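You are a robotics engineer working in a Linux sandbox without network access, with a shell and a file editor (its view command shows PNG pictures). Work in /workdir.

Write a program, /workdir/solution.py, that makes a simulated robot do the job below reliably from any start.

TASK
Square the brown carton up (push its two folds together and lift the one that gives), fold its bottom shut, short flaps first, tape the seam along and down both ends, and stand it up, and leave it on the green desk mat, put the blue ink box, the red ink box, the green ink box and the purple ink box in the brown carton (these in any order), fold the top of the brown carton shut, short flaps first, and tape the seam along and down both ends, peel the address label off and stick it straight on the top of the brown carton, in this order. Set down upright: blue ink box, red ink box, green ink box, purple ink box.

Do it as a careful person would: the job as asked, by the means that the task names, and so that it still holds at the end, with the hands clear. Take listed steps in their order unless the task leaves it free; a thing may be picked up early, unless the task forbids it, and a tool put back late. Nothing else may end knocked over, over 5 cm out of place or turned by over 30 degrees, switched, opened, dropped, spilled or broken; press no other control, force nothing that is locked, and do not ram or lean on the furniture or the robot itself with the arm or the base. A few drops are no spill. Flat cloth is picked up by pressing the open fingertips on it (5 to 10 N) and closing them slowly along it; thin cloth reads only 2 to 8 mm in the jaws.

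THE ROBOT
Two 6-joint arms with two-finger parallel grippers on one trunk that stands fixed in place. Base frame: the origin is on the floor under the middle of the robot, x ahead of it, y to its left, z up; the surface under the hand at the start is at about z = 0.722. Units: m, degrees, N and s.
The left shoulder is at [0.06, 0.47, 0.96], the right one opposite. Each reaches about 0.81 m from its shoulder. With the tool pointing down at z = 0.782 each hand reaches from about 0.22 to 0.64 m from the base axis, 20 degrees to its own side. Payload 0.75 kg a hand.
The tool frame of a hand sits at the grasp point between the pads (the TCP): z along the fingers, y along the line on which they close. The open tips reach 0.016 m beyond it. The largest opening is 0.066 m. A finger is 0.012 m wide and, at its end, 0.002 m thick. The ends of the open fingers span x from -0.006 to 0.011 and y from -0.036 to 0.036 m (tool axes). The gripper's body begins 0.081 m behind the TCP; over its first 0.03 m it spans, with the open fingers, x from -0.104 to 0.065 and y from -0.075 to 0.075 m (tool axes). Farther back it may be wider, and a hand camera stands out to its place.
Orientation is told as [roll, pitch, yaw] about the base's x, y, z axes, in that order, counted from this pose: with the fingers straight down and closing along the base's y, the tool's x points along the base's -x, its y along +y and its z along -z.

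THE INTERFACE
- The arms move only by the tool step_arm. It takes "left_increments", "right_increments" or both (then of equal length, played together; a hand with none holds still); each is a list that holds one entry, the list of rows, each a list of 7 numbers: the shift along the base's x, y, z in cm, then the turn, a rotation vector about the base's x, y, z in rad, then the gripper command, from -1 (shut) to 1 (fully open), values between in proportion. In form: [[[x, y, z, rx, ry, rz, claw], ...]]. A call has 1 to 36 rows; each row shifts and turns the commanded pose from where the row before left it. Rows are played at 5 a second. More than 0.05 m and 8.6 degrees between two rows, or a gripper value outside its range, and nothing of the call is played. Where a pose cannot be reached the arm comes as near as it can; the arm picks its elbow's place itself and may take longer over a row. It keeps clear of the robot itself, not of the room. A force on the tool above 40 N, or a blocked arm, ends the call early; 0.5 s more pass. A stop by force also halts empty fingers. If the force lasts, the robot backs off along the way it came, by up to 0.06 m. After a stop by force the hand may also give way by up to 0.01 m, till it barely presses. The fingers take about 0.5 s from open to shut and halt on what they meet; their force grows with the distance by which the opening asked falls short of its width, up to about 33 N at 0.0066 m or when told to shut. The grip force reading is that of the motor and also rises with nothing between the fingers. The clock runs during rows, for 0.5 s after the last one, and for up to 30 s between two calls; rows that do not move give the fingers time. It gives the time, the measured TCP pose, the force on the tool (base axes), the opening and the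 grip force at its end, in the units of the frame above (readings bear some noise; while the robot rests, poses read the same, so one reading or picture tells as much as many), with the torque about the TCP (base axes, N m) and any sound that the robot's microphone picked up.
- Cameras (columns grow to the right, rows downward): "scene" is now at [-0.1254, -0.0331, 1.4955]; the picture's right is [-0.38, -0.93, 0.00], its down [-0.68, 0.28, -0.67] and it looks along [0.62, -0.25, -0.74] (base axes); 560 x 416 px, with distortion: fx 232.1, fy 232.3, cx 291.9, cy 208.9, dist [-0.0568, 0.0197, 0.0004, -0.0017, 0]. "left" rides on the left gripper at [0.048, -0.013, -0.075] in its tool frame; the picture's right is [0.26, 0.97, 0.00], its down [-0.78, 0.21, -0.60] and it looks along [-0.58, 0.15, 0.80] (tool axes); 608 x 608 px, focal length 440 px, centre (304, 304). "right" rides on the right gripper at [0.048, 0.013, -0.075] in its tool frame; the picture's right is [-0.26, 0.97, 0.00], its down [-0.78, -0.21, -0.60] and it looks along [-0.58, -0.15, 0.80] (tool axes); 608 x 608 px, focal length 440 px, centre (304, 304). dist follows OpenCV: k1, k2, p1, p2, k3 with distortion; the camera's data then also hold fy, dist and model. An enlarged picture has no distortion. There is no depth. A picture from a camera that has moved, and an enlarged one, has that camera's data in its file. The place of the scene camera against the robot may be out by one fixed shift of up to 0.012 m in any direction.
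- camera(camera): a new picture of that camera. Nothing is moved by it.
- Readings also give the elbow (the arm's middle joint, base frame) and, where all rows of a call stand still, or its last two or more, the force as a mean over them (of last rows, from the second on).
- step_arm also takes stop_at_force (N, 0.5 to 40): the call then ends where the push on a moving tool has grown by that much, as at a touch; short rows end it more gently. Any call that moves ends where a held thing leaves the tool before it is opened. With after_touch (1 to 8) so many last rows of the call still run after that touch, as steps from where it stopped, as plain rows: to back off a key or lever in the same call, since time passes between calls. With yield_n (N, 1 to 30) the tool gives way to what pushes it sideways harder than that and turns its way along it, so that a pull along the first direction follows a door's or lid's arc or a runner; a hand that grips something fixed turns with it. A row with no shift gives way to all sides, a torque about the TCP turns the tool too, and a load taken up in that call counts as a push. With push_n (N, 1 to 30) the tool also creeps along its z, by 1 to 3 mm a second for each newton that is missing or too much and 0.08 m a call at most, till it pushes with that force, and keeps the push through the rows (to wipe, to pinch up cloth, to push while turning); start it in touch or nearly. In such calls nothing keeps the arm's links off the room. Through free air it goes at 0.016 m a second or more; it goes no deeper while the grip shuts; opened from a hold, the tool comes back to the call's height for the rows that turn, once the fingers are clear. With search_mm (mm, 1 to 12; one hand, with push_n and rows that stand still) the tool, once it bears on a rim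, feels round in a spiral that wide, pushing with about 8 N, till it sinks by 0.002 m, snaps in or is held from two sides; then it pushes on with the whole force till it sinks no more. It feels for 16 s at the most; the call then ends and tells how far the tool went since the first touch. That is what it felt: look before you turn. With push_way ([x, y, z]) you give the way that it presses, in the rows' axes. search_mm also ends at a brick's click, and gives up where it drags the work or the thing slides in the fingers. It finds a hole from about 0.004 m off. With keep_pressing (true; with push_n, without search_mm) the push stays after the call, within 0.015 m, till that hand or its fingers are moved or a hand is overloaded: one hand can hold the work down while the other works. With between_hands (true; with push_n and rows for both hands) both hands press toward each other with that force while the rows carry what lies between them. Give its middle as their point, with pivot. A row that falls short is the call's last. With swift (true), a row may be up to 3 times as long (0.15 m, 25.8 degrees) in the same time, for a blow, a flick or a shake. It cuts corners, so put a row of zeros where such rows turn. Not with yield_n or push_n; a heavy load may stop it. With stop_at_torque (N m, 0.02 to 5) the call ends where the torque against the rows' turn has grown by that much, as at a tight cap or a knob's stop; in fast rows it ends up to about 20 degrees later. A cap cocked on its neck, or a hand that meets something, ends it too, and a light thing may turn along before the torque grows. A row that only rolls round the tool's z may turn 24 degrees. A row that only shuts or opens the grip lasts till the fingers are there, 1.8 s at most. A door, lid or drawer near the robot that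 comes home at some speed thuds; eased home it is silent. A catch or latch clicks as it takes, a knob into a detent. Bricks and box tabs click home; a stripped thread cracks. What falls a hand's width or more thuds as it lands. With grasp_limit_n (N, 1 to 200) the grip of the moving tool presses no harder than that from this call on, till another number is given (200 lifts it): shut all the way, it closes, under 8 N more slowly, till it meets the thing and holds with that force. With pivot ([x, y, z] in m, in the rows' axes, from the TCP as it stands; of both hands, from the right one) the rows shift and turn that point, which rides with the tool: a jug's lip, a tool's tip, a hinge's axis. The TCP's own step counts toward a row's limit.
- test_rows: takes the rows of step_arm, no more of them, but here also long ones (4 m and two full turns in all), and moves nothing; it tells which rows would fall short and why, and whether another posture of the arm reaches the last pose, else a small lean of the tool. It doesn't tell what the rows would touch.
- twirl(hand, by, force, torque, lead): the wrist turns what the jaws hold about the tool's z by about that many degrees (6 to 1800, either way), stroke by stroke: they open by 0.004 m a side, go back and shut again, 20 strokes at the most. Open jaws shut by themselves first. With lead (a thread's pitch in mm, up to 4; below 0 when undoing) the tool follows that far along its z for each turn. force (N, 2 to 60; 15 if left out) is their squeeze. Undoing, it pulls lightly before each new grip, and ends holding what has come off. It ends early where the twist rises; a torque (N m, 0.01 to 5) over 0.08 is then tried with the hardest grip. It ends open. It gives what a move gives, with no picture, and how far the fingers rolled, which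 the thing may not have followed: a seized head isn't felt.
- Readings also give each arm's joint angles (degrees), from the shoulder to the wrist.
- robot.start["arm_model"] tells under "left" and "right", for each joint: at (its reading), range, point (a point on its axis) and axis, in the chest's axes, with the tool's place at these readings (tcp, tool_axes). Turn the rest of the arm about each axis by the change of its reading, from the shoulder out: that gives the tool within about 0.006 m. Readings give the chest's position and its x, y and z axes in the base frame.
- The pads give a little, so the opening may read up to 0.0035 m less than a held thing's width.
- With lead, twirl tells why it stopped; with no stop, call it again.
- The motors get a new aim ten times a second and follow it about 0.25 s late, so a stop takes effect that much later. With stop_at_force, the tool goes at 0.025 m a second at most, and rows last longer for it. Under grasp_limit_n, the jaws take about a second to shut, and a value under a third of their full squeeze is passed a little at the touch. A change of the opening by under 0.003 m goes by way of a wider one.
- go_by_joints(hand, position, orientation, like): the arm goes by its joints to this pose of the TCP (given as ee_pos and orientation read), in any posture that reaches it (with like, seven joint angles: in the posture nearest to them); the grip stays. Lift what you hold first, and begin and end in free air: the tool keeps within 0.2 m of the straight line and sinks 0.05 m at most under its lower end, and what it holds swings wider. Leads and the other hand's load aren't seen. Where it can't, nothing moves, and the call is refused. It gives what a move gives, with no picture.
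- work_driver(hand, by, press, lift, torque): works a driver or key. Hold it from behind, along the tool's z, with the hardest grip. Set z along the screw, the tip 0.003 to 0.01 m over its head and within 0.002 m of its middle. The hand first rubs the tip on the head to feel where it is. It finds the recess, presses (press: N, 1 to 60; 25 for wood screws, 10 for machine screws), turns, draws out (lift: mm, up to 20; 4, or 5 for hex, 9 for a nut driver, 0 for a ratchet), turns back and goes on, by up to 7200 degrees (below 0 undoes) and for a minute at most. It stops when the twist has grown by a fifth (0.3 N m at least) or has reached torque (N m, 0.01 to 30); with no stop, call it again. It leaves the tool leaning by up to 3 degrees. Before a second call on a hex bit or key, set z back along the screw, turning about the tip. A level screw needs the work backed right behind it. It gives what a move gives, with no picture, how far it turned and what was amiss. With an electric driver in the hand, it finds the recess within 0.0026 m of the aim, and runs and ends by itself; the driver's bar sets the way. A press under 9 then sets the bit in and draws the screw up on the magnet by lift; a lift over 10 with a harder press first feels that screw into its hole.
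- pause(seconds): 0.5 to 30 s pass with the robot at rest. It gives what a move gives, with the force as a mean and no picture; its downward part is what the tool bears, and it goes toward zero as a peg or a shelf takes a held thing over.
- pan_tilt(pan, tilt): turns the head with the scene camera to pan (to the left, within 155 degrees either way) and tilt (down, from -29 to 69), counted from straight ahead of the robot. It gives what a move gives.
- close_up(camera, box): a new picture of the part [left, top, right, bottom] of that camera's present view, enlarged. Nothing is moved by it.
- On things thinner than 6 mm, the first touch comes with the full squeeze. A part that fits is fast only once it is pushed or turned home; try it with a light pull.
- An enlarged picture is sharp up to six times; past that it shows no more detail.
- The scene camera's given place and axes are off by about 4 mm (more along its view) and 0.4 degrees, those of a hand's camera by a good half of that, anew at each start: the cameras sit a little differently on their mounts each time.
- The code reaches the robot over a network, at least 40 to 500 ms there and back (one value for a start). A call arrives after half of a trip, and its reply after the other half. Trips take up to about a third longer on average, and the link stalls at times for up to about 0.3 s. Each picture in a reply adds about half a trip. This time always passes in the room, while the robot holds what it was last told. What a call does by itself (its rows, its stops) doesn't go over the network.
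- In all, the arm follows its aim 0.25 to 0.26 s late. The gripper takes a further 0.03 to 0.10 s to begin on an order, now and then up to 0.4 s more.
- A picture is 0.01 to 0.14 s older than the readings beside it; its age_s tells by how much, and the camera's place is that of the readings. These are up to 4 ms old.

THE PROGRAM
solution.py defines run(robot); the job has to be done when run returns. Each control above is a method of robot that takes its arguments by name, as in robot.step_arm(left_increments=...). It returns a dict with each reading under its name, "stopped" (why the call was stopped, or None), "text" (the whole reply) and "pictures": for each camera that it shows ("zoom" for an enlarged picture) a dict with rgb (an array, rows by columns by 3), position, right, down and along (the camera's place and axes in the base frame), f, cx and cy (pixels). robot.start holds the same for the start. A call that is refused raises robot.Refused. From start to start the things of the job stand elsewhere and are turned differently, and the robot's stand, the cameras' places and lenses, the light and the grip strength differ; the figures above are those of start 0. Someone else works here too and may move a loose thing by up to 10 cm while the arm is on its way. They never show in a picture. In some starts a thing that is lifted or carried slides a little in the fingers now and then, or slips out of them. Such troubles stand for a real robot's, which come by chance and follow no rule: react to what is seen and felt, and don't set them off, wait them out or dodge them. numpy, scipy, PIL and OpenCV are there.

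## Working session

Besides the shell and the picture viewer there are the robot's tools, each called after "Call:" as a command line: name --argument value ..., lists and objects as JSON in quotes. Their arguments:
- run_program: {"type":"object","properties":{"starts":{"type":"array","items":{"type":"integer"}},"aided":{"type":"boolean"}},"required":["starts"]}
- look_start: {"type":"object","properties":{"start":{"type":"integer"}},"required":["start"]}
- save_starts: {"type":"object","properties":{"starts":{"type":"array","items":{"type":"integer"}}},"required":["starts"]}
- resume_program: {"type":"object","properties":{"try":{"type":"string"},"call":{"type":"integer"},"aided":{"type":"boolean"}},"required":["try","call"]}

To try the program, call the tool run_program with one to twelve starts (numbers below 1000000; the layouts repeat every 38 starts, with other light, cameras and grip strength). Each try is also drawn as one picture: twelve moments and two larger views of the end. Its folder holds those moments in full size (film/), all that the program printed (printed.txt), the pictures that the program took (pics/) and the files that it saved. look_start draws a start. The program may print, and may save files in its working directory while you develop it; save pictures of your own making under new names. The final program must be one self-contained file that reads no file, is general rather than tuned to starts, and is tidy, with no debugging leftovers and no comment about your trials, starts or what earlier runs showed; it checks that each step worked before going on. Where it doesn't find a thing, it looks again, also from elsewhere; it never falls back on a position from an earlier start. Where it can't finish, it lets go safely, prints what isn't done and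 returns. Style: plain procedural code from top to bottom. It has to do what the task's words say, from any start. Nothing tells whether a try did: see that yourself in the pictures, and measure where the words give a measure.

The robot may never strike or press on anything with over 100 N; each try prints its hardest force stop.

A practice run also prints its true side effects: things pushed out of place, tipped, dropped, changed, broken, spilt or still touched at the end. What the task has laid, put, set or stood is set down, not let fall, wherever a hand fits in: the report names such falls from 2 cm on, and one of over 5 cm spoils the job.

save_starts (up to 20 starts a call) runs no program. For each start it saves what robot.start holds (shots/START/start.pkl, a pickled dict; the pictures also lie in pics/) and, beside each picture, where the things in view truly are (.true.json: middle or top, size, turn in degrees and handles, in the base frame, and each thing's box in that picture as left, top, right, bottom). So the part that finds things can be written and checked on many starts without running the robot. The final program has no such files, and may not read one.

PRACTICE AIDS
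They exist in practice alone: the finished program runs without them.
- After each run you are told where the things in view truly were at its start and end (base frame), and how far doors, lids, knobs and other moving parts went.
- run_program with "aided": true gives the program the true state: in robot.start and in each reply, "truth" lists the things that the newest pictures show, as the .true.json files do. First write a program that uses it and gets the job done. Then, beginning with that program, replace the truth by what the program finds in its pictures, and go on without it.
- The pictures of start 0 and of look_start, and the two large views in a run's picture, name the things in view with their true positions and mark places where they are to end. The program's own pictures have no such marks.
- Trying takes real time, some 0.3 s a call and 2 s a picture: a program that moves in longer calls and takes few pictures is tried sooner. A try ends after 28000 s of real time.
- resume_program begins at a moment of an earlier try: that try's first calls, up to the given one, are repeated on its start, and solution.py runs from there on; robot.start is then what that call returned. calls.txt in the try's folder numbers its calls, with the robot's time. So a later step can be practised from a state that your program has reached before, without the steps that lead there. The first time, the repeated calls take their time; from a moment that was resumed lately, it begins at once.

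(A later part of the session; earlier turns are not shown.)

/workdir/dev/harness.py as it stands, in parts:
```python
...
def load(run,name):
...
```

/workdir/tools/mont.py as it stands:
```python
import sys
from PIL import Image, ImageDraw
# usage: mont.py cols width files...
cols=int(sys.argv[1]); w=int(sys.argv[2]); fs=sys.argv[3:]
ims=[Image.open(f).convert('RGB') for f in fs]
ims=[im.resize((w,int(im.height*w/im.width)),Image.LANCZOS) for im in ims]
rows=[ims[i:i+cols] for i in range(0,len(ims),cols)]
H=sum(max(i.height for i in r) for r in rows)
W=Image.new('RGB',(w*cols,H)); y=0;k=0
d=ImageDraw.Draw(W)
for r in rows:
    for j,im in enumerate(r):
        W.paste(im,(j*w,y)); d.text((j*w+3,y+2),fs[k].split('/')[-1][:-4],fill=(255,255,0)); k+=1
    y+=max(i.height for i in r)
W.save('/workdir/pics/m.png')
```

Call:
run_program --starts '[253,254,255,256,257,258,259,260,261,262,263,264]'

```text
start 253: the program ran to its end; ended at 2386 s after 1054 calls; force stops 0; side effects: none; picture: runs/075_start253/film.png
truly, at the start (base frame, m): brown carton middle [0.495, -0.053, 0.724], turned -84.0 degrees; green desk mat top [0.52, -0.09, 0.722], turned -90.0 degrees; blue ink box middle [0.382, 0.194, 0.751], turned 108.0 degrees; brown carton inside top [0.445, -0.058, 0.795], turned -84.0 degrees; red ink box middle [0.417, 0.272, 0.751], turned -136.0 degrees; green ink box middle [0.506, 0.158, 0.751], turned -175.0 degrees; purple ink box middle [0.525, 0.231, 0.751], turned -56.0 degrees; address label middle [0.632, 0.205, 0.795], turned -69.0 degrees; brown carton left bottom flap middle [0.405, -0.032, 0.73], turned to 0.0 degrees (shut 90.0, open 0.0); brown carton front bottom flap middle [0.404, -0.062, 0.724], turned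 to 0.0 degrees (shut 90.0, open 0.0); brown carton back bottom flap middle [0.418, -0.201, 0.733], turned to 0.0 degrees (shut 90.0, open 0.0); label feeder middle [0.67, 0.219, 0.757], turned -69.0 degrees; brown carton left wall middle [0.492, -0.023, 0.73], turned to 2.0 degrees (shut 90.0, open 0.0); brown carton back wall middle [0.509, -0.192, 0.733], turned to 178.0 degrees (shut 90.0, open 0.0); brown carton left top flap middle [0.579, -0.014, 0.73], turned to 0.0 degrees (shut 90.0, open 0.0); brown carton front top flap middle [0.586, -0.043, 0.724], turned to 0.0 degrees (shut 90.0, open 0.0)
truly, at the end (base frame, m): brown carton middle [0.476, -0.045, 0.779], turned -31.0 degrees; green ink box middle [0.387, -0.114, 0.76], turned -122.0 degrees; address label middle [0.632, 0.205, 0.795], turned -69.0 degrees
truly, parts that move: brown carton left bottom flap turns from 90 (shut) to 0 (open) degrees: 0 at the start, 0 to 143.4 on the way, 89.7 at the end; brown carton front bottom flap turns from 90 (shut) to 0 (open) degrees: 0 at the start, 0 to 90.3 on the way, 90 at the end; brown carton back bottom flap turns from 90 (shut) to 0 (open) degrees: 0 at the start, 0 to 90.4 on the way, 90 at the end; brown carton left wall turns from 90 (shut) to 0 (open) degrees: 2 at the start, 2 to 135 on the way, 87.9 at the end; brown carton back wall turns from 90 (shut) to 0 (open) degrees: 178 at the start, 45 to 178 on the way, 92.1 at the end; brown carton left top flap turns from 90 (shut) to 0 (open) degrees: 0 at the start, -97.7 to 114 on the way, 90 at the end; brown carton front top flap turns from 90 (shut) to 0 (open) degrees: 0 at the start, -117.6 to 90.4 on the way, 90.4 at the end; brown carton back top flap turns from 90 (shut) to 0 (open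) degrees: 0 at the start, -109.8 to 90.4 on the way, 90.2 at the end
Beginning the step again: there is no room to peel the label
Beginning the step again: there is no room to peel the label
Beginning the step again: there is no room to peel the label
Beginning the step again: there is no room to peel the label
Beginning the step again: there is no room to peel the label
Beginning the step again: there is no room to peel the label
Stopped: there is no room to peel the label. Not done: stick the label on; leave it on the mat.

start 254: the program ran to its end; ended at 1935 s after 930 calls; force stops 0; side effects: none; picture: runs/075_start254/film.png
truly, at the start (base frame, m): green desk mat top [0.42, -0.24, 0.722], turned -90.0 degrees; blue ink box middle [0.323, 0.066, 0.751], turned -16.0 degrees; brown carton inside top [0.322, -0.268, 0.795], turned -93.0 degrees; red ink box middle [0.283, 0.138, 0.751], turned 118.0 degrees; green ink box middle [0.399, 0.026, 0.751], turned -81.0 degrees; purple ink box middle [0.396, 0.109, 0.751], turned 15.0 degrees; address label middle [0.506, 0.089, 0.795], turned -90.0 degrees; brown carton back top flap middle [0.455, -0.415, 0.733], turned to 0.0 degrees (shut 90.0, open 0.0); brown carton front top flap middle [0.463, -0.276, 0.724], turned to 0.0 degrees (shut 90.0, open 0.0); brown carton left top flap middle [0.461, -0.245, 0.73], turned to 0.0 degrees (shut 90.0, open 0.0); brown carton back wall middle [0.364, -0.41, 0.733], turned to 178.0 degrees (shut 90.0, open 0.0); brown carton left wall middle [0.373, -0.24, 0.73], turned to 2.0 degrees (shut 90.0, open 0.0); label feeder middle [0.547, 0.089, 0.757], turned -90.0 degrees; brown carton back bottom flap middle [0.273, -0.405, 0.733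], turned to 0.0 degrees (shut 90.0, open 0.0); brown carton front bottom flap middle [0.28, -0.265, 0.724], turned to 0.0 degrees (shut 90.0, open 0.0); brown carton left bottom flap middle [0.286, -0.235, 0.73], turned to 0.0 degrees (shut 90.0, open 0.0)
truly, at the end (base frame, m): brown carton middle [0.462, -0.11, 0.779], turned -34.0 degrees; blue ink box middle [0.396, -0.128, 0.76], turned -34.0 degrees; red ink box middle [0.37, -0.169, 0.76], turned 55.0 degrees; green ink box middle [0.439, -0.163, 0.756], turned -123.0 degrees; address label middle [0.432, -0.152, 0.837], turned -124.0 degrees
truly, parts that move: brown carton back top flap turns from 90 (shut) to 0 (open) degrees: 0 at the start, -106.6 to 90.4 on the way, 90.1 at the end; brown carton front top flap turns from 90 (shut) to 0 (open) degrees: 0 at the start, -120.5 to 90.4 on the way, 90.3 at the end; brown carton left top flap turns from 90 (shut) to 0 (open) degrees: 0 at the start, -101.9 to 117.1 on the way, 90 at the end; brown carton back wall turns from 90 (shut) to 0 (open) degrees: 178 at the start, 45 to 178 on the way, 91.7 at the end; brown carton left wall turns from 90 (shut) to 0 (open) degrees: 2 at the start, 2 to 135 on the way, 88.3 at the end; brown carton back bottom flap turns from 90 (shut) to 0 (open) degrees: 0 at the start, 0 to 90.8 on the way, 90 at the end; brown carton front bottom flap turns from 90 (shut) to 0 (open) degrees: 0 at the start, 0 to 90.4 on the way, 90 at the end; brown carton left bottom flap turns from 90 (shut) to 0 (open) degrees: 0 at the start, 0 to 143.1 on the way, 89.7 at the end
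The job is done.

start 255: the program ran to its end; ended at 2162 s after 1012 calls; force stops 0; side effects: none; picture: runs/075_start255/film.png
truly, at the start (base frame, m): brown carton middle [0.451, -0.044, 0.724], turned -108.0 degrees; green desk mat top [0.42, -0.09, 0.722], turned -90.0 degrees; blue ink box middle [0.289, 0.103, 0.753], turned 99.0 degrees; brown carton inside top [0.404, -0.029, 0.795], turned -108.0 degrees; red ink box middle [0.349, 0.248, 0.751], turned -132.0 degrees; green ink box middle [0.447, 0.2, 0.751], turned 59.0 degrees; purple ink box middle [0.428, 0.287, 0.751], turned -159.0 degrees; address label middle [0.584, 0.227, 0.795], turned -107.0 degrees; brown carton left bottom flap middle [0.377, 0.011, 0.73], turned to 0.0 degrees (shut 90.0, open 0.0); brown carton front bottom flap middle [0.364, -0.016, 0.724], turned to 0.0 degrees (shut 90.0, open 0.0); brown carton left wall middle [0.461, -0.015, 0.73], turned to 2.0 degrees (shut 90.0, open 0.0); brown carton back bottom flap middle [0.322, -0.15, 0.733], turned to 0.0 degrees (shut 90.0, open 0.0); brown carton back wall middle [0.409, -0.177, 0.733], turned to 178.0 degrees (shut 90.0, open 0.0); brown carton left top flap middle [0.544, -0.042, 0.73], turned to 0.0 degrees (shut 90.0, open 0.0); brown carton front top flap middle [0.538, -0.072, 0.724], turned to 0.0 degrees (shut 90.0, open 0.0); brown carton back top flap middle [0.496, -0.205, 0.733], turned to 0.0 degrees (shut 90.0, open 0.0)
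truly, at the end (base frame, m): brown carton middle [0.453, -0.052, 0.779], turned -34.0 degrees; purple ink box middle [0.36, -0.112, 0.76], turned 57.0 degrees; address label middle [0.42, -0.096, 0.837], turned -124.0 degrees
truly, parts that move: brown carton left bottom flap turns from 90 (shut) to 0 (open) degrees: 0 at the start, 0 to 142.4 on the way, 89.7 at the end; brown carton front bottom flap turns from 90 (shut) to 0 (open) degrees: 0 at the start, 0 to 90.3 on the way, 90 at the end; brown carton left wall turns from 90 (shut) to 0 (open) degrees: 2 at the start, 2 to 135 on the way, 89.6 at the end; brown carton back bottom flap turns from 90 (shut) to 0 (open) degrees: 0 at the start, 0 to 90.8 on the way, 90 at the end; brown carton back wall turns from 90 (shut) to 0 (open) degrees: 178 at the start, 45 to 178 on the way, 90.4 at the end; brown carton left top flap turns from 90 (shut) to 0 (open) degrees: 0 at the start, -96.3 to 114.2 on the way, 90 at the end; brown carton front top flap turns from 90 (shut) to 0 (open) degrees: 0 at the start, -117.4 to 90.4 on the way, 90.3 at the end; brown carton back top flap turns from 90 (shut) to 0 (open) degrees: 0 at the start, -107.4 to 90.6 on the way, 90.3 at the end
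The job is done.

start 256: the program ran to its end; ended at 3412 s after 1607 calls; force stops 0; side effects: none; picture: runs/075_start256/film.png
truly, at the start (base frame, m): brown carton middle [0.449, -0.015, 0.724], turned -97.0 degrees; green desk mat top [0.42, -0.09, 0.722], turned -90.0 degrees; blue ink box middle [0.296, 0.148, 0.751], turned -164.0 degrees; brown carton inside top [0.399, -0.009, 0.795], turned -97.0 degrees; red ink box middle [0.299, 0.253, 0.751], turned -2.0 degrees; green ink box middle [0.468, 0.159, 0.751], turned -91.0 degrees; purple ink box middle [0.402, 0.25, 0.751], turned -151.0 degrees; address label middle [0.531, 0.234, 0.795], turned -86.0 degrees; brown carton front bottom flap middle [0.358, -0.004, 0.724], turned to 0.0 degrees (shut 90.0, open 0.0); brown carton left bottom flap middle [0.365, 0.025, 0.73], turned to 0.0 degrees (shut 90.0, open 0.0); brown carton back bottom flap middle [0.342, -0.143, 0.733], turned to 0.0 degrees (shut 90.0, open 0.0); brown carton left wall middle [0.452, 0.015, 0.73], turned to 2.0 degrees (shut 90.0, open 0.0); brown carton back wall middle [0.433, -0.154, 0.733], turned to 178.0 degrees (shut 90.0, open 0.0); label feeder middle [0.572, 0.237, 0.757], turned -86.0 degrees; brown carton left top flap middle [0.539, 0.005, 0.73], turned to 0.0 degrees (shut 90.0, open 0.0); brown carton front top flap middle [0.539, -0.025, 0.724], turned to 0.0 degrees (shut 90.0, open 0.0)
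truly, at the end (base frame, m): brown carton middle [0.452, -0.063, 0.779], turned -34.0 degrees; blue ink box middle [0.386, -0.081, 0.76], turned 146.0 degrees; red ink box middle [0.402, -0.157, 0.757], turned 55.0 degrees; purple ink box middle [0.358, -0.125, 0.76], turned 145.0 degrees; address label middle [0.534, 0.249, 0.795], turned -92.0 degrees
truly, parts that move: brown carton front bottom flap turns from 90 (shut) to 0 (open) degrees: 0 at the start, 0 to 90.4 on the way, 90.1 at the end; brown carton left bottom flap turns from 90 (shut) to 0 (open) degrees: 0 at the start, 0 to 143.2 on the way, 89.7 at the end; brown carton back bottom flap turns from 90 (shut) to 0 (open) degrees: 0 at the start, 0 to 90.9 on the way, 90.1 at the end; brown carton left wall turns from 90 (shut) to 0 (open) degrees: 2 at the start, 2 to 135 on the way, 89.5 at the end; brown carton back wall turns from 90 (shut) to 0 (open) degrees: 178 at the start, 45 to 178 on the way, 90.5 at the end; brown carton left top flap turns from 90 (shut) to 0 (open) degrees: 0 at the start, -94.8 to 112.4 on the way, 90 at the end; brown carton front top flap turns from 90 (shut) to 0 (open) degrees: 0 at the start, -118.7 to 90.4 on the way, 90.3 at the end; brown carton right bottom flap turns from 90 (shut) to 0 (open) degrees: -0 at the start, -0.1 to 143.4 on the way, 89.7 at the end
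Beginning the step again: something has slipped out of the fingers
Beginning the step again: something has slipped out of the fingers
Beginning the step again: the tape does not cover the whole seam
Beginning the step again: the tape does not cover the whole seam
Beginning the step again: the tape does not cover the whole seam
Beginning the step again: the tape does not cover the whole seam
Beginning the step again: the right hand does not meet what it should press on
Beginning the step again: the right hand does not meet what it should press on
Beginning the step again: the tape does not cover the whole seam
Beginning the step again: the tape does not cover the whole seam
Beginning the step again: the tape does not cover the whole seam
Stopped: the right hand does not meet what it should press on. Not done: tape its top; stick the label on; leave it on the mat.

start 257: the program ran to its end; ended at 2300 s after 1063 calls; force stops 0; side effects: none; picture: runs/075_start257/film.png
truly, at the start (base frame, m): green desk mat top [0.47, -0.24, 0.722], turned -90.0 degrees; blue ink box middle [0.312, -0.056, 0.753], turned 29.0 degrees; brown carton inside top [0.465, -0.189, 0.795], turned -119.0 degrees; red ink box middle [0.366, 0.109, 0.751], turned -126.0 degrees; green ink box middle [0.429, 0.03, 0.751], turned -116.0 degrees; purple ink box middle [0.344, -0.14, 0.753], turned -89.0 degrees; address label middle [0.611, 0.062, 0.795], turned -88.0 degrees; brown carton back wall middle [0.44, -0.335, 0.733], turned to 178.0 degrees (shut 90.0, open 0.0); brown carton back bottom flap middle [0.36, -0.291, 0.733], turned to 0.0 degrees (shut 90.0, open 0.0); brown carton left wall middle [0.523, -0.186, 0.73], turned to 2.0 degrees (shut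 90.0, open 0.0); brown carton front bottom flap middle [0.428, -0.168, 0.724], turned to 0.0 degrees (shut 90.0, open 0.0); brown carton left bottom flap middle [0.446, -0.144, 0.73], turned to 0.0 degrees (shut 90.0, open 0.0); brown carton back top flap middle [0.52, -0.379, 0.733], turned to 0.0 degrees (shut 90.0, open 0.0); brown carton front top flap middle [0.588, -0.257, 0.724], turned to 0.0 degrees (shut 90.0, open 0.0); brown carton left top flap middle [0.599, -0.229, 0.73], turned to 0.0 degrees (shut 90.0, open 0.0); red tape gun middle [0.525, -0.572, 0.749], turned 20.0 degrees
truly, at the end (base frame, m): brown carton middle [0.522, -0.107, 0.779], turned -35.0 degrees; green desk mat top [0.47, -0.24, 0.722], turned -90.0 degrees; red ink box middle [0.502, -0.156, 0.756], turned 57.0 degrees; green ink box middle [0.455, -0.127, 0.76], turned -125.0 degrees; address label middle [0.492, -0.152, 0.837], turned -124.0 degrees
truly, parts that move: brown carton back wall turns from 90 (shut) to 0 (open) degrees: 178 at the start, 45 to 178 on the way, 92.2 at the end; brown carton back bottom flap turns from 90 (shut) to 0 (open) degrees: 0 at the start, 0 to 90.4 on the way, 90 at the end; brown carton left wall turns from 90 (shut) to 0 (open) degrees: 2 at the start, 2 to 135 on the way, 87.8 at the end; brown carton front bottom flap turns from 90 (shut) to 0 (open) degrees: 0 at the start, 0 to 90.3 on the way, 90 at the end; brown carton left bottom flap turns from 90 (shut) to 0 (open) degrees: 0 at the start, 0 to 142.7 on the way, 89.7 at the end; brown carton back top flap turns from 90 (shut) to 0 (open) degrees: 0 at the start, -107.5 to 90.4 on the way, 90.1 at the end; brown carton front top flap turns from 90 (shut) to 0 (open) degrees: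 0 at the start, -115.4 to 90.4 on the way, 90.3 at the end; brown carton left top flap turns from 90 (shut) to 0 (open) degrees: 0 at the start, -98.2 to 112.7 on the way, 90 at the end
The job is done.

start 258: the program ran to its end; ended at 178 s after 91 calls; force stops 0; side effects: none; picture: runs/075_start258/film.png
truly, at the start (base frame, m): brown carton middle [0.491, -0.173, 0.724], turned -97.0 degrees; green desk mat top [0.47, -0.24, 0.722], turned -90.0 degrees; blue ink box middle [0.449, -0.016, 0.752], turned -66.0 degrees; brown carton inside top [0.442, -0.167, 0.795], turned -97.0 degrees; red ink box middle [0.368, 0.133, 0.751], turned -90.0 degrees; green ink box middle [0.414, 0.061, 0.751], turned -18.0 degrees; purple ink box middle [0.488, 0.073, 0.751], turned 177.0 degrees; address label middle [0.612, 0.042, 0.795], turned -84.0 degrees; brown carton left bottom flap middle [0.408, -0.132, 0.73], turned to 0.0 degrees (shut 90.0, open 0.0); brown carton front bottom flap middle [0.401, -0.162, 0.724], turned to 0.0 degrees (shut 90.0, open 0.0); brown carton left wall middle [0.495, -0.144, 0.73], turned to 2.0 degrees (shut 90.0, open 0.0); brown carton back bottom flap middle [0.383, -0.301, 0.733], turned to 0.0 degrees (shut 90.0, open 0.0); brown carton back wall middle [0.474, -0.312, 0.733], turned to 178.0 degrees (shut 90.0, open 0.0); brown carton left top flap middle [0.582, -0.155, 0.73], turned to 0.0 degrees (shut 90.0, open 0.0); brown carton front top flap middle [0.582, -0.185, 0.724], turned to 0.0 degrees (shut 90.0, open 0.0); brown carton back top flap middle [0.564, -0.324, 0.733], turned to 0.0 degrees (shut 90.0, open 0.0)
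truly, at the end (base frame, m): brown carton middle [0.491, -0.173, 0.724], turned -97.0 degrees; green desk mat top [0.47, -0.24, 0.722], turned -90.0 degrees; blue ink box middle [0.449, -0.016, 0.752], turned -66.0 degrees; brown carton inside top [0.442, -0.167, 0.795], turned -97.0 degrees; red ink box middle [0.368, 0.133, 0.751], turned -90.0 degrees; green ink box middle [0.414, 0.061, 0.751], turned -18.0 degrees; purple ink box middle [0.488, 0.073, 0.751], turned 177.0 degrees; address label middle [0.612, 0.042, 0.795], turned -84.0 degrees
truly, parts that move: brown carton left bottom flap turns from 90 (shut) to 0 (open) degrees: 0 at the start, 0 to 0 on the way, 0 at the end; brown carton front bottom flap turns from 90 (shut) to 0 (open) degrees: 0 at the start, 0 to 0 on the way, 0 at the end; brown carton left wall turns from 90 (shut) to 0 (open) degrees: 2 at the start, 2 to 2 on the way, 2 at the end; brown carton back bottom flap turns from 90 (shut) to 0 (open) degrees: 0 at the start, 0 to 0 on the way, 0 at the end; brown carton back wall turns from 90 (shut) to 0 (open) degrees: 178 at the start, 178 to 178 on the way, 178 at the end; brown carton left top flap turns from 90 (shut) to 0 (open) degrees: 0 at the start, 0 to 0 on the way, 0 at the end; brown carton front top flap turns from 90 (shut) to 0 (open) degrees: 0 at the start, 0 to 0 on the way, 0 at the end; brown carton back top flap turns from 90 (shut) to 0 (open) degrees: 0 at the start, 0 to 0 on the way, 0 at the end
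Stopped: the address label is not to be found. Not done: square the carton up; fold its bottom shut; tape its bottom; stand it up; open its top; put the ink boxes in; fold its top shut; tape its top; stick the label on; leave it on the mat.

start 259: the program ran to its end; ended at 2298 s after 1092 calls; force stops 0; side effects: none; picture: runs/075_start259/film.png
truly, at the start (base frame, m): green desk mat top [0.42, -0.19, 0.722], turned -90.0 degrees; blue ink box middle [0.345, 0.082, 0.751], turned -66.0 degrees; brown carton inside top [0.365, -0.175, 0.795], turned -59.0 degrees; red ink box middle [0.302, 0.167, 0.751], turned 67.0 degrees; green ink box middle [0.424, 0.052, 0.751], turned -20.0 degrees; purple ink box middle [0.464, 0.135, 0.751], turned 135.0 degrees; address label middle [0.558, 0.105, 0.795], turned -102.0 degrees; label feeder middle [0.598, 0.097, 0.757], turned -102.0 degrees; brown carton left bottom flap middle [0.317, -0.168, 0.73], turned to 0.0 degrees (shut 90.0, open 0.0); brown carton front bottom flap middle [0.329, -0.196, 0.724], turned to 0.0 degrees (shut 90.0, open 0.0); brown carton left wall middle [0.392, -0.124, 0.73], turned to 2.0 degrees (shut 90.0, open 0.0); brown carton back bottom flap middle [0.4, -0.316, 0.733], turned to 0.0 degrees (shut 90.0, open 0.0); brown carton back wall middle [0.479, -0.27, 0.733], turned to 178.0 degrees (shut 90.0, open 0.0); brown carton left top flap middle [0.467, -0.079, 0.73], turned to 0.0 degrees (shut 90.0, open 0.0); brown carton front top flap middle [0.486, -0.103, 0.724], turned to 0.0 degrees (shut 90.0, open 0.0); brown carton back top flap middle [0.557, -0.223, 0.733], turned to 0.0 degrees (shut 90.0, open 0.0)
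truly, at the end (base frame, m): brown carton middle [0.46, -0.061, 0.779], turned -36.0 degrees; blue ink box middle [0.441, -0.108, 0.756], turned -34.0 degrees; green ink box middle [0.408, -0.156, 0.756], turned -35.0 degrees; purple ink box middle [0.396, -0.079, 0.76], turned 144.0 degrees; address label middle [0.435, -0.101, 0.837], turned -126.0 degrees
truly, parts that move: brown carton left bottom flap turns from 90 (shut) to 0 (open) degrees: 0 at the start, 0 to 142.8 on the way, 89.7 at the end; brown carton front bottom flap turns from 90 (shut) to 0 (open) degrees: 0 at the start, 0 to 90.3 on the way, 90 at the end; brown carton left wall turns from 90 (shut) to 0 (open) degrees: 2 at the start, 2 to 135 on the way, 88 at the end; brown carton back bottom flap turns from 90 (shut) to 0 (open) degrees: 0 at the start, 0 to 90.5 on the way, 90 at the end; brown carton back wall turns from 90 (shut) to 0 (open) degrees: 178 at the start, 45 to 178 on the way, 92 at the end; brown carton left top flap turns from 90 (shut) to 0 (open) degrees: 0 at the start, -97.7 to 115.5 on the way, 90 at the end; brown carton front top flap turns from 90 (shut) to 0 (open) degrees: 0 at the start, -118.6 to 90.4 on the way, 90.3 at the end; brown carton back top flap turns from 90 (shut) to 0 (open) degrees: 0 at the start, -106.4 to 90.4 on the way, 90.3 at the end
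Beginning the step again: something has slipped out of the fingers
The job is done.

start 260: the program ran to its end; ended at 2365 s after 1020 calls; force stops 0; side effects: none; picture: runs/075_start260/film.png
truly, at the start (base frame, m): brown carton middle [0.465, -0.07, 0.724], turned -90.0 degrees; green desk mat top [0.47, -0.14, 0.722], turned -90.0 degrees; blue ink box middle [0.304, 0.061, 0.752], turned -104.0 degrees; brown carton inside top [0.415, -0.07, 0.795], turned -90.0 degrees; red ink box middle [0.338, 0.236, 0.751], turned 45.0 degrees; green ink box middle [0.402, 0.09, 0.751], turned -92.0 degrees; purple ink box middle [0.462, 0.22, 0.751], turned 107.0 degrees; address label middle [0.556, 0.16, 0.795], turned -90.0 degrees; brown carton left bottom flap middle [0.378, -0.04, 0.73], turned to 0.0 degrees (shut 90.0, open 0.0); brown carton front bottom flap middle [0.374, -0.07, 0.724], turned to 0.0 degrees (shut 90.0, open 0.0); brown carton back bottom flap middle [0.374, -0.21, 0.733], turned to 0.0 degrees (shut 90.0, open 0.0); brown carton left wall middle [0.465, -0.04, 0.73], turned to 2.0 degrees (shut 90.0, open 0.0); label feeder middle [0.596, 0.16, 0.757], turned -90.0 degrees; brown carton back wall middle [0.465, -0.21, 0.733], turned to 178.0 degrees (shut 90.0, open 0.0); brown carton left top flap middle [0.552, -0.04, 0.73], turned to 0.0 degrees (shut 90.0, open 0.0); brown carton front top flap middle [0.556, -0.07, 0.724], turned to 0.0 degrees (shut 90.0, open 0.0)
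truly, at the end (base frame, m): brown carton middle [0.494, -0.052, 0.779], turned -31.0 degrees; blue ink box middle [0.432, -0.075, 0.76], turned -31.0 degrees; red ink box middle [0.407, -0.115, 0.76], turned 149.0 degrees; purple ink box middle [0.45, -0.15, 0.756], turned -31.0 degrees; address label middle [0.47, -0.098, 0.837], turned -119.0 degrees
truly, parts that move: brown carton left bottom flap turns from 90 (shut) to 0 (open) degrees: 0 at the start, 0 to 142.9 on the way, 89.7 at the end; brown carton front bottom flap turns from 90 (shut) to 0 (open) degrees: 0 at the start, 0 to 90.4 on the way, 90 at the end; brown carton back bottom flap turns from 90 (shut) to 0 (open) degrees: 0 at the start, 0 to 90.6 on the way, 90 at the end; brown carton left wall turns from 90 (shut) to 0 (open) degrees: 2 at the start, 2 to 135 on the way, 88.3 at the end; brown carton back wall turns from 90 (shut) to 0 (open) degrees: 178 at the start, 45 to 178 on the way, 91.7 at the end; brown carton left top flap turns from 90 (shut) to 0 (open) degrees: 0 at the start, -101 to 110.3 on the way, 90 at the end; brown carton front top flap turns from 90 (shut) to 0 (open) degrees: 0 at the start, -120.2 to 90.4 on the way, 90.3 at the end; brown carton right bottom flap turns from 90 (shut) to 0 (open) degrees: -0 at the start, -0 to 143.5 on the way, 89.7 at the end
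Beginning the step again: something has slipped out of the fingers
The job is done.

start 261: the program ran to its end; ended at 1901 s after 942 calls; force stops 0; side effects: none; picture: runs/075_start261/film.png
truly, at the start (base frame, m): brown carton middle [0.454, -0.189, 0.724], turned -88.0 degrees; green desk mat top [0.47, -0.19, 0.722], turned -90.0 degrees; blue ink box middle [0.337, 0.007, 0.753], turned 83.0 degrees; brown carton inside top [0.405, -0.191, 0.795], turned -88.0 degrees; red ink box middle [0.375, 0.159, 0.751], turned -88.0 degrees; green ink box middle [0.498, 0.032, 0.752], turned 80.0 degrees; purple ink box middle [0.509, 0.122, 0.751], turned 10.0 degrees; address label middle [0.626, 0.111, 0.795], turned -100.0 degrees; brown carton left bottom flap middle [0.366, -0.162, 0.73], turned to 0.0 degrees (shut 90.0, open 0.0); brown carton front bottom flap middle [0.363, -0.192, 0.724], turned to 0.0 degrees (shut 90.0, open 0.0); brown carton left wall middle [0.453, -0.158, 0.73], turned to 2.0 degrees (shut 90.0, open 0.0); brown carton back bottom flap middle [0.369, -0.332, 0.733], turned to 0.0 degrees (shut 90.0, open 0.0); brown carton back wall middle [0.46, -0.328, 0.733], turned to 178.0 degrees (shut 90.0, open 0.0); brown carton left top flap middle [0.541, -0.155, 0.73], turned to 0.0 degrees (shut 90.0, open 0.0); brown carton front top flap middle [0.546, -0.185, 0.724], turned to 0.0 degrees (shut 90.0, open 0.0); brown carton back top flap middle [0.551, -0.325, 0.733], turned to 0.0 degrees (shut 90.0, open 0.0)
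truly, at the end (base frame, m): brown carton middle [0.496, -0.05, 0.779], turned -33.0 degrees; red ink box middle [0.478, -0.098, 0.756], turned 58.0 degrees; green ink box middle [0.451, -0.142, 0.756], turned 58.0 degrees; address label middle [0.47, -0.091, 0.837], turned -122.0 degrees
truly, parts that move: brown carton left bottom flap turns from 90 (shut) to 0 (open) degrees: 0 at the start, 0 to 142.5 on the way, 89.7 at the end; brown carton front bottom flap turns from 90 (shut) to 0 (open) degrees: 0 at the start, -5.3 to 90.3 on the way, 90 at the end; brown carton left wall turns from 90 (shut) to 0 (open) degrees: 2 at the start, 2 to 135 on the way, 88.7 at the end; brown carton back bottom flap turns from 90 (shut) to 0 (open) degrees: 0 at the start, -5.1 to 91 on the way, 90 at the end; brown carton back wall turns from 90 (shut) to 0 (open) degrees: 178 at the start, 45 to 178 on the way, 91.3 at the end; brown carton left top flap turns from 90 (shut) to 0 (open) degrees: 0 at the start, -99 to 117.3 on the way, 90 at the end; brown carton front top flap turns from 90 (shut) to 0 (open) degrees: 0 at the start, -116.8 to 90.4 on the way, 90.3 at the end; brown carton back top flap turns from 90 (shut) to 0 (open) degrees: 0 at the start, -110.8 to 90.5 on the way, 90.1 at the end
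Beginning the step again: something has slipped out of the fingers
The job is done.

start 262: the program ran to its end; ended at 2273 s after 1127 calls; force stops 0; side effects: none; picture: runs/075_start262/film.png
truly, at the start (base frame, m): green desk mat top [0.52, -0.24, 0.722], turned -90.0 degrees; blue ink box middle [0.421, 0.049, 0.751], turned 128.0 degrees; brown carton inside top [0.496, -0.185, 0.795], turned -117.0 degrees; red ink box middle [0.485, 0.13, 0.751], turned 167.0 degrees; green ink box middle [0.355, -0.085, 0.752], turned 176.0 degrees; purple ink box middle [0.5, 0.038, 0.751], turned 67.0 degrees; address label middle [0.606, 0.044, 0.795], turned -100.0 degrees; brown carton back bottom flap middle [0.396, -0.291, 0.733], turned to 0.0 degrees (shut 90.0, open 0.0); brown carton back wall middle [0.477, -0.332, 0.733], turned to 178.0 degrees (shut 90.0, open 0.0); brown carton front bottom flap middle [0.458, -0.166, 0.724], turned to 0.0 degrees (shut 90.0, open 0.0); brown carton left bottom flap middle [0.475, -0.141, 0.73], turned to 0.0 degrees (shut 90.0, open 0.0); brown carton left wall middle [0.553, -0.18, 0.73], turned to 2.0 degrees (shut 90.0, open 0.0); brown carton back top flap middle [0.559, -0.373, 0.733], turned to 0.0 degrees (shut 90.0, open 0.0); brown carton front top flap middle [0.622, -0.248, 0.724], turned to 0.0 degrees (shut 90.0, open 0.0); brown carton left top flap middle [0.632, -0.219, 0.73], turned to 0.0 degrees (shut 90.0, open 0.0); red tape gun middle [0.569, -0.542, 0.749], turned 20.0 degrees
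truly, at the end (base frame, m): brown carton middle [0.564, -0.121, 0.779], turned -40.0 degrees; green ink box middle [0.508, -0.209, 0.756], turned -37.0 degrees; address label middle [0.532, -0.161, 0.837], turned -128.0 degrees
truly, parts that move: brown carton back bottom flap turns from 90 (shut) to 0 (open) degrees: 0 at the start, 0 to 90.4 on the way, 90 at the end; brown carton back wall turns from 90 (shut) to 0 (open) degrees: 178 at the start, 45 to 178 on the way, 92.1 at the end; brown carton front bottom flap turns from 90 (shut) to 0 (open) degrees: 0 at the start, 0 to 90.3 on the way, 90 at the end; brown carton left bottom flap turns from 90 (shut) to 0 (open) degrees: 0 at the start, 0 to 144.1 on the way, 89.7 at the end; brown carton left wall turns from 90 (shut) to 0 (open) degrees: 2 at the start, 2 to 135 on the way, 87.9 at the end; brown carton back top flap turns from 90 (shut) to 0 (open) degrees: 0 at the start, -108.6 to 90.4 on the way, 90.1 at the end; brown carton front top flap turns from 90 (shut) to 0 (open) degrees: 0 at the start, -118.1 to 90.4 on the way, 90.3 at the end; brown carton left top flap turns from 90 (shut) to 0 (open) degrees: 0 at the start, -101.1 to 113.7 on the way, 89.9 at the end
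The job is done.

start 263: the program ran to its end; ended at 2094 s after 957 calls; force stops 0; side effects: none; picture: runs/075_start263/film.png
truly, at the start (base frame, m): green desk mat top [0.42, -0.19, 0.722], turned -90.0 degrees; blue ink box middle [0.332, 0.15, 0.751], turned 132.0 degrees; brown carton inside top [0.322, -0.199, 0.795], turned -92.0 degrees; red ink box middle [0.433, 0.053, 0.751], turned -91.0 degrees; green ink box middle [0.338, 0.028, 0.752], turned 162.0 degrees; purple ink box middle [0.403, 0.17, 0.751], turned 178.0 degrees; address label middle [0.527, 0.112, 0.795], turned -97.0 degrees; brown carton left wall middle [0.372, -0.17, 0.73], turned to 2.0 degrees (shut 90.0, open 0.0); brown carton left bottom flap middle [0.285, -0.167, 0.73], turned to 0.0 degrees (shut 90.0, open 0.0); brown carton left top flap middle [0.46, -0.173, 0.73], turned to 0.0 degrees (shut 90.0, open 0.0); brown carton front bottom flap middle [0.28, -0.197, 0.724], turned to 0.0 degrees (shut 90.0, open 0.0); brown carton front top flap middle [0.462, -0.203, 0.724], turned to 0.0 degrees (shut 90.0, open 0.0); brown carton back wall middle [0.367, -0.34, 0.733], turned to 178.0 degrees (shut 90.0, open 0.0); brown carton back bottom flap middle [0.275, -0.337, 0.733], turned to 0.0 degrees (shut 90.0, open 0.0); label feeder middle [0.567, 0.107, 0.757], turned -97.0 degrees; brown carton back top flap middle [0.458, -0.343, 0.733], turned to 0.0 degrees (shut 90.0, open 0.0)
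truly, at the end (base frame, m): green ink box middle [0.417, -0.15, 0.756], turned -123.0 degrees; purple ink box middle [0.371, -0.123, 0.76], turned -123.0 degrees; address label middle [0.439, -0.102, 0.837], turned -120.0 degrees
truly, parts that move: brown carton left wall turns from 90 (shut) to 0 (open) degrees: 2 at the start, 2 to 135 on the way, 87.9 at the end; brown carton left bottom flap turns from 90 (shut) to 0 (open) degrees: 0 at the start, 0 to 143.4 on the way, 89.7 at the end; brown carton left top flap turns from 90 (shut) to 0 (open) degrees: 0 at the start, -95.5 to 114.4 on the way, 90 at the end; brown carton front bottom flap turns from 90 (shut) to 0 (open) degrees: 0 at the start, -1.8 to 90.3 on the way, 90 at the end; brown carton front top flap turns from 90 (shut) to 0 (open) degrees: 0 at the start, -121.2 to 90.4 on the way, 90.3 at the end; brown carton back wall turns from 90 (shut) to 0 (open) degrees: 178 at the start, 45 to 178 on the way, 92.1 at the end; brown carton back bottom flap turns from 90 (shut) to 0 (open) degrees: 0 at the start, -1.9 to 90.4 on the way, 90 at the end; brown carton back top flap turns from 90 (shut) to 0 (open) degrees: 0 at the start, -109 to 90.4 on the way, 90.2 at the end
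The job is done.

start 264: the program ran to its end; ended at 377 s after 218 calls; force stops 0; side effects: none; picture: runs/075_start264/film.png
truly, at the start (base frame, m): brown carton middle [0.47, -0.199, 0.724], turned -100.0 degrees; green desk mat top [0.42, -0.19, 0.722], turned -90.0 degrees; blue ink box middle [0.319, 0.043, 0.751], turned -83.0 degrees; brown carton inside top [0.422, -0.191, 0.795], turned -100.0 degrees; red ink box middle [0.28, 0.145, 0.751], turned -42.0 degrees; green ink box middle [0.577, -0.005, 0.753], turned 70.0 degrees; purple ink box middle [0.395, 0.09, 0.751], turned 80.0 degrees; address label middle [0.486, 0.138, 0.795], turned -104.0 degrees; label feeder middle [0.526, 0.128, 0.757], turned -104.0 degrees; brown carton left bottom flap middle [0.389, -0.155, 0.73], turned to 0.0 degrees (shut 90.0, open 0.0); brown carton front bottom flap middle [0.38, -0.184, 0.724], turned to 0.0 degrees (shut 90.0, open 0.0); brown carton left wall middle [0.475, -0.17, 0.73], turned to 2.0 degrees (shut 90.0, open 0.0); brown carton back bottom flap middle [0.357, -0.322, 0.733], turned to 0.0 degrees (shut 90.0, open 0.0); brown carton back wall middle [0.447, -0.337, 0.733], turned to 178.0 degrees (shut 90.0, open 0.0); brown carton left top flap middle [0.562, -0.184, 0.73], turned to 0.0 degrees (shut 90.0, open 0.0); brown carton front top flap middle [0.561, -0.215, 0.724], turned to 0.0 degrees (shut 90.0, open 0.0)
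truly, at the end (base frame, m): brown carton middle [0.377, -0.162, 0.724], turned -94.0 degrees; blue ink box middle [0.329, 0.189, 0.751], turned 89.0 degrees; red ink box middle [0.28, 0.145, 0.751], turned -42.0 degrees; green ink box middle [0.577, -0.005, 0.753], turned 70.0 degrees; purple ink box middle [0.383, 0.19, 0.751], turned 89.0 degrees; address label middle [0.486, 0.138, 0.795], turned -104.0 degrees
truly, parts that move: brown carton left bottom flap turns from 90 (shut) to 0 (open) degrees: 0 at the start, 0 to 0 on the way, 0 at the end; brown carton front bottom flap turns from 90 (shut) to 0 (open) degrees: 0 at the start, 0 to 0.1 on the way, 0.1 at the end; brown carton left wall turns from 90 (shut) to 0 (open) degrees: 2 at the start, 2 to 135 on the way, 87.2 at the end; brown carton back bottom flap turns from 90 (shut) to 0 (open) degrees: 0 at the start, 0 to 0 on the way, 0 at the end; brown carton back wall turns from 90 (shut) to 0 (open) degrees: 178 at the start, 45 to 178 on the way, 92.8 at the end; brown carton left top flap turns from 90 (shut) to 0 (open) degrees: 0 at the start, 0 to 0.4 on the way, 0.4 at the end; brown carton front top flap turns from 90 (shut) to 0 (open) degrees: 0 at the start, 0 to 0.2 on the way, 0.2 at the end; brown carton right bottom flap turns from 90 (shut) to 0 (open) degrees: -0 at the start, -0 to -0 on the way, -0 at the end
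Beginning the step again: there is no room to take the green ink box
Beginning the step again: there is no room to take the green ink box
Beginning the step again: there is no room to take the green ink box
Beginning the step again: there is no room to take the green ink box
Beginning the step again: there is no room to take the green ink box
Beginning the step again: there is no room to take the green ink box
Stopped: there is no room to take the green ink box. Not done: fold its bottom shut; tape its bottom; stand it up; open its top; put the ink boxes in; fold its top shut; tape its top; stick the label on; leave it on the mat.
```

```bash
cd /workdir
python3 - <<'EOF'
import glob,json
for s in range(38):
    T={}
    for f in glob.glob(f'/workdir/shots/{s}/pics/*.true.json'):
        t=json.load(open(f)); T.update({x['name']:x for x in (t if isinstance(t,list) else t['things'])})
    miss=[n for n in ['blue ink box','red ink box','green ink box','purple ink box','address label'] if n not in T]
    if miss: print(s,miss)
EOF
ls runs/075_start258 runs/075_start258/pics | tr '\n' ' ' | cut -c1-2500; cat runs/075_start258/pics/$(ls runs/075_start258/pics | grep zoom | grep json | tail -1); ls runs | grep "^07[0-2]" | sed 's/.*start//' | awk '{printf "%d ", $1%38}'
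```

```text
runs/075_start258: calls.txt film film.png pics printed.txt solution.py  runs/075_start258/pics: 000_left.json 000_left.png 000_right.json 000_right.png 000_scene.json 000_scene.png 007_scene.json 007_scene.png 008_zoom.json 008_zoom.png 012_left.json 012_left.png 016_left.json 016_left.png 020_left.json 020_left.png 024_left.json 024_left.png 027_left.json 027_left.png 031_left.json 031_left.png 034_left.json 034_left.png 038_left.json 038_left.png 046_right.json 046_right.png 050_right.json 050_right.png 054_right.json 054_right.png 059_right.json 059_right.png 063_right.json 063_right.png 067_right.json 067_right.png 071_right.json 071_right.png 075_right.json 075_right.png 078_zoom.json 078_zoom.png 079_zoom.json 079_zoom.png 080_zoom.json 080_zoom.png 081_zoom.json 081_zoom.png 082_zoom.json 082_zoom.png 083_zoom.json 083_zoom.png 084_zoom.json 084_zoom.png 085_zoom.json 085_zoom.png 087_zoom.json 087_zoom.png 088_zoom.json 088_zoom.png 089_zoom.json 089_zoom.png 090_zoom.json 090_zoom.png 091_zoom.json 091_zoom.png 092_zoom.json 092_zoom.png 093_zoom.json 093_zoom.png 098_left.json 098_left.png 102_left.json 102_left.png 109_right.json 109_right.png 113_right.json 113_right.png 
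{"position": [-0.1234, -0.0176, 1.492], "right": [-0.2062, -0.9785, 0.0], "down": [-0.7496, 0.158, -0.6427], "along": [0.6289, -0.1326, -0.7661], "f": 365.5, "cx": 243.4, "cy": 203.5, "age_s": 0.03}1 29 25 3 5 8 11 12 18 19 21 0 1 4 6 7 9 10 13 14 15 16 17 
```

View /workdir/runs/075_start256/film.png

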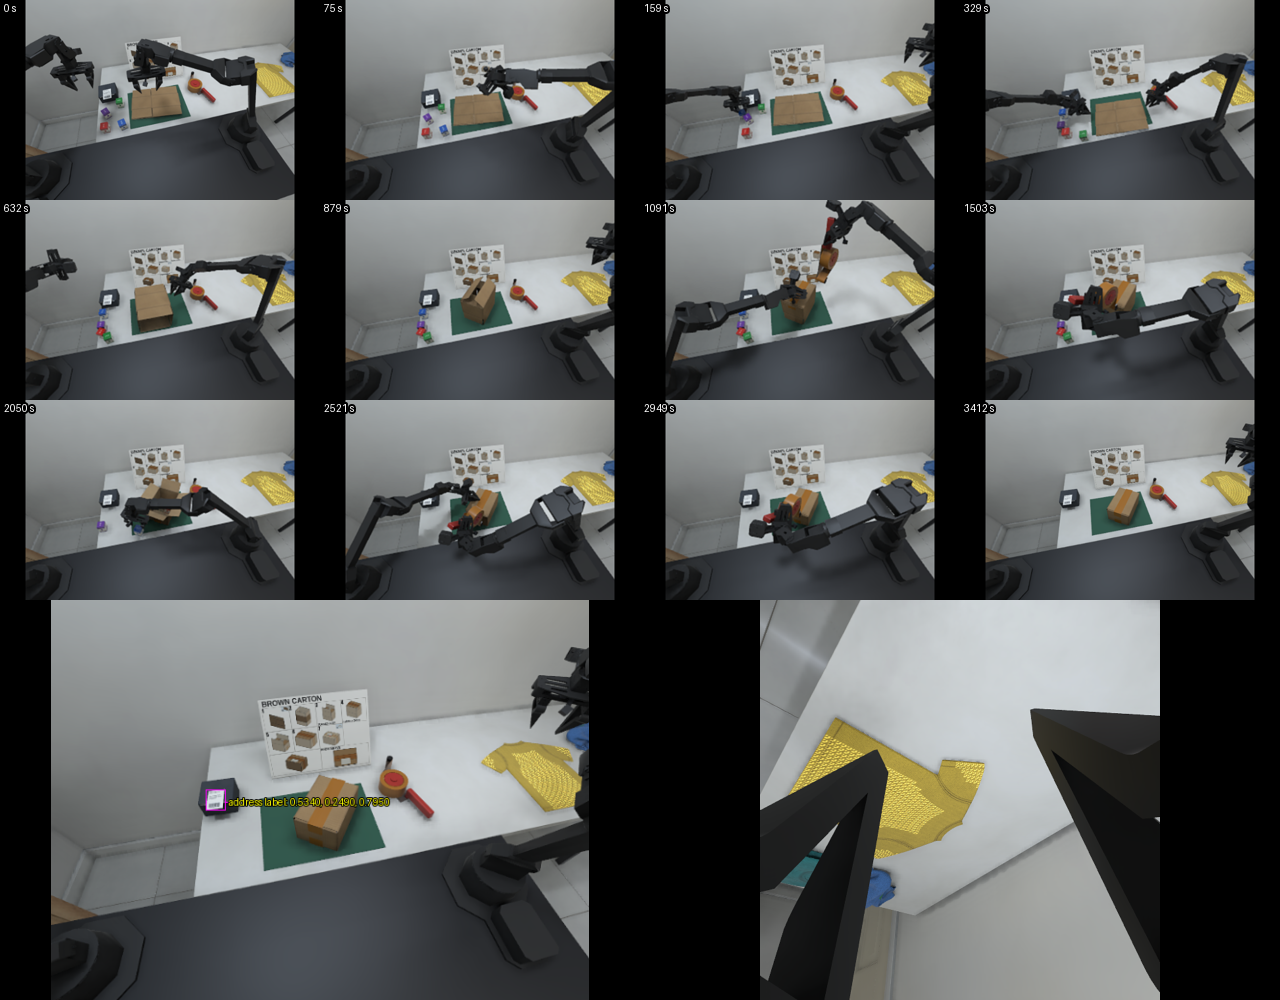

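```bash
cd /workdir; ls runs/075_start256/pics | grep png | sort -n | tail -n +40 | sed 's/.png//; s/_zoom/z/; s/_right/R/; s/_left/L/' | tr '\n' ' '; python3 tools/mont.py 3 430 runs/075_start258/pics/09[0-3]_zoom.png runs/075_start258/pics/098_left.png runs/075_start258/pics/102_left.png
```

```text
098z 101L 118L 122z 129z 133z 140z 144z 150z 154L 167L 169L 183L 186z 213z 217z 256z 263z 264z 265z 266z 267z 268z 273z 300z 304z 343z 351z 352z 353z 354z 355z 356z 363z 391z 397z 398z 399z 400z 401z 402z 410z 424z 432z 462z 467z 481z 486z 526z 529z 530z 532z 533z 534z 535z 537z 545z 555z 593z 597z 598z 599R 603z 604z 605z 606z 607z 608z 610z 615z 629z 667z 670z 671z 672R 677z 678z 679z 680z 681z 682z 684z 692z 704z 745z 748z 749z 750R 754z 755z 756z 757z 758z 759z 762z 766z 777z 816z 819z 820z 821R 823z 824z 825z 826z 827z 828z 835z 850z 853z 866z 869z 883z 891z 897z 899z 900z 901z 902z 903z 904z 907z 930z 933z 956z 959z 960z 961z 962z 963z 964z 966L 982L 986R 993z 1003R 1008L 1021L 1024R 1029z 1036R 1041L 1062L 1065R 1075z 1086R 1089L 1104L 1109R 1118z 1127R 1129z 1130z 1133z 1166z 1171z 1266z 1271z 1272z 1274z 1279z 1288z 1326z 1329z 1330z 1331R 1335z 1336z 1338z 1346z 1354z 1394z 1396z 1397z 1399z 1403z 1412z 1441z 1443z 1444z 1446z 1450z 1459z 1502z 1505z 1506z 1507R 1511z 1512z 1514z 1522z 1531z 1572z 1575z 1576z 1577R 1581z 1582z 1584z 1592z 1600z 1640z 1643z 1644z 1645R 1649z 1650z 1652z 1656z 1664z 1684z 
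```

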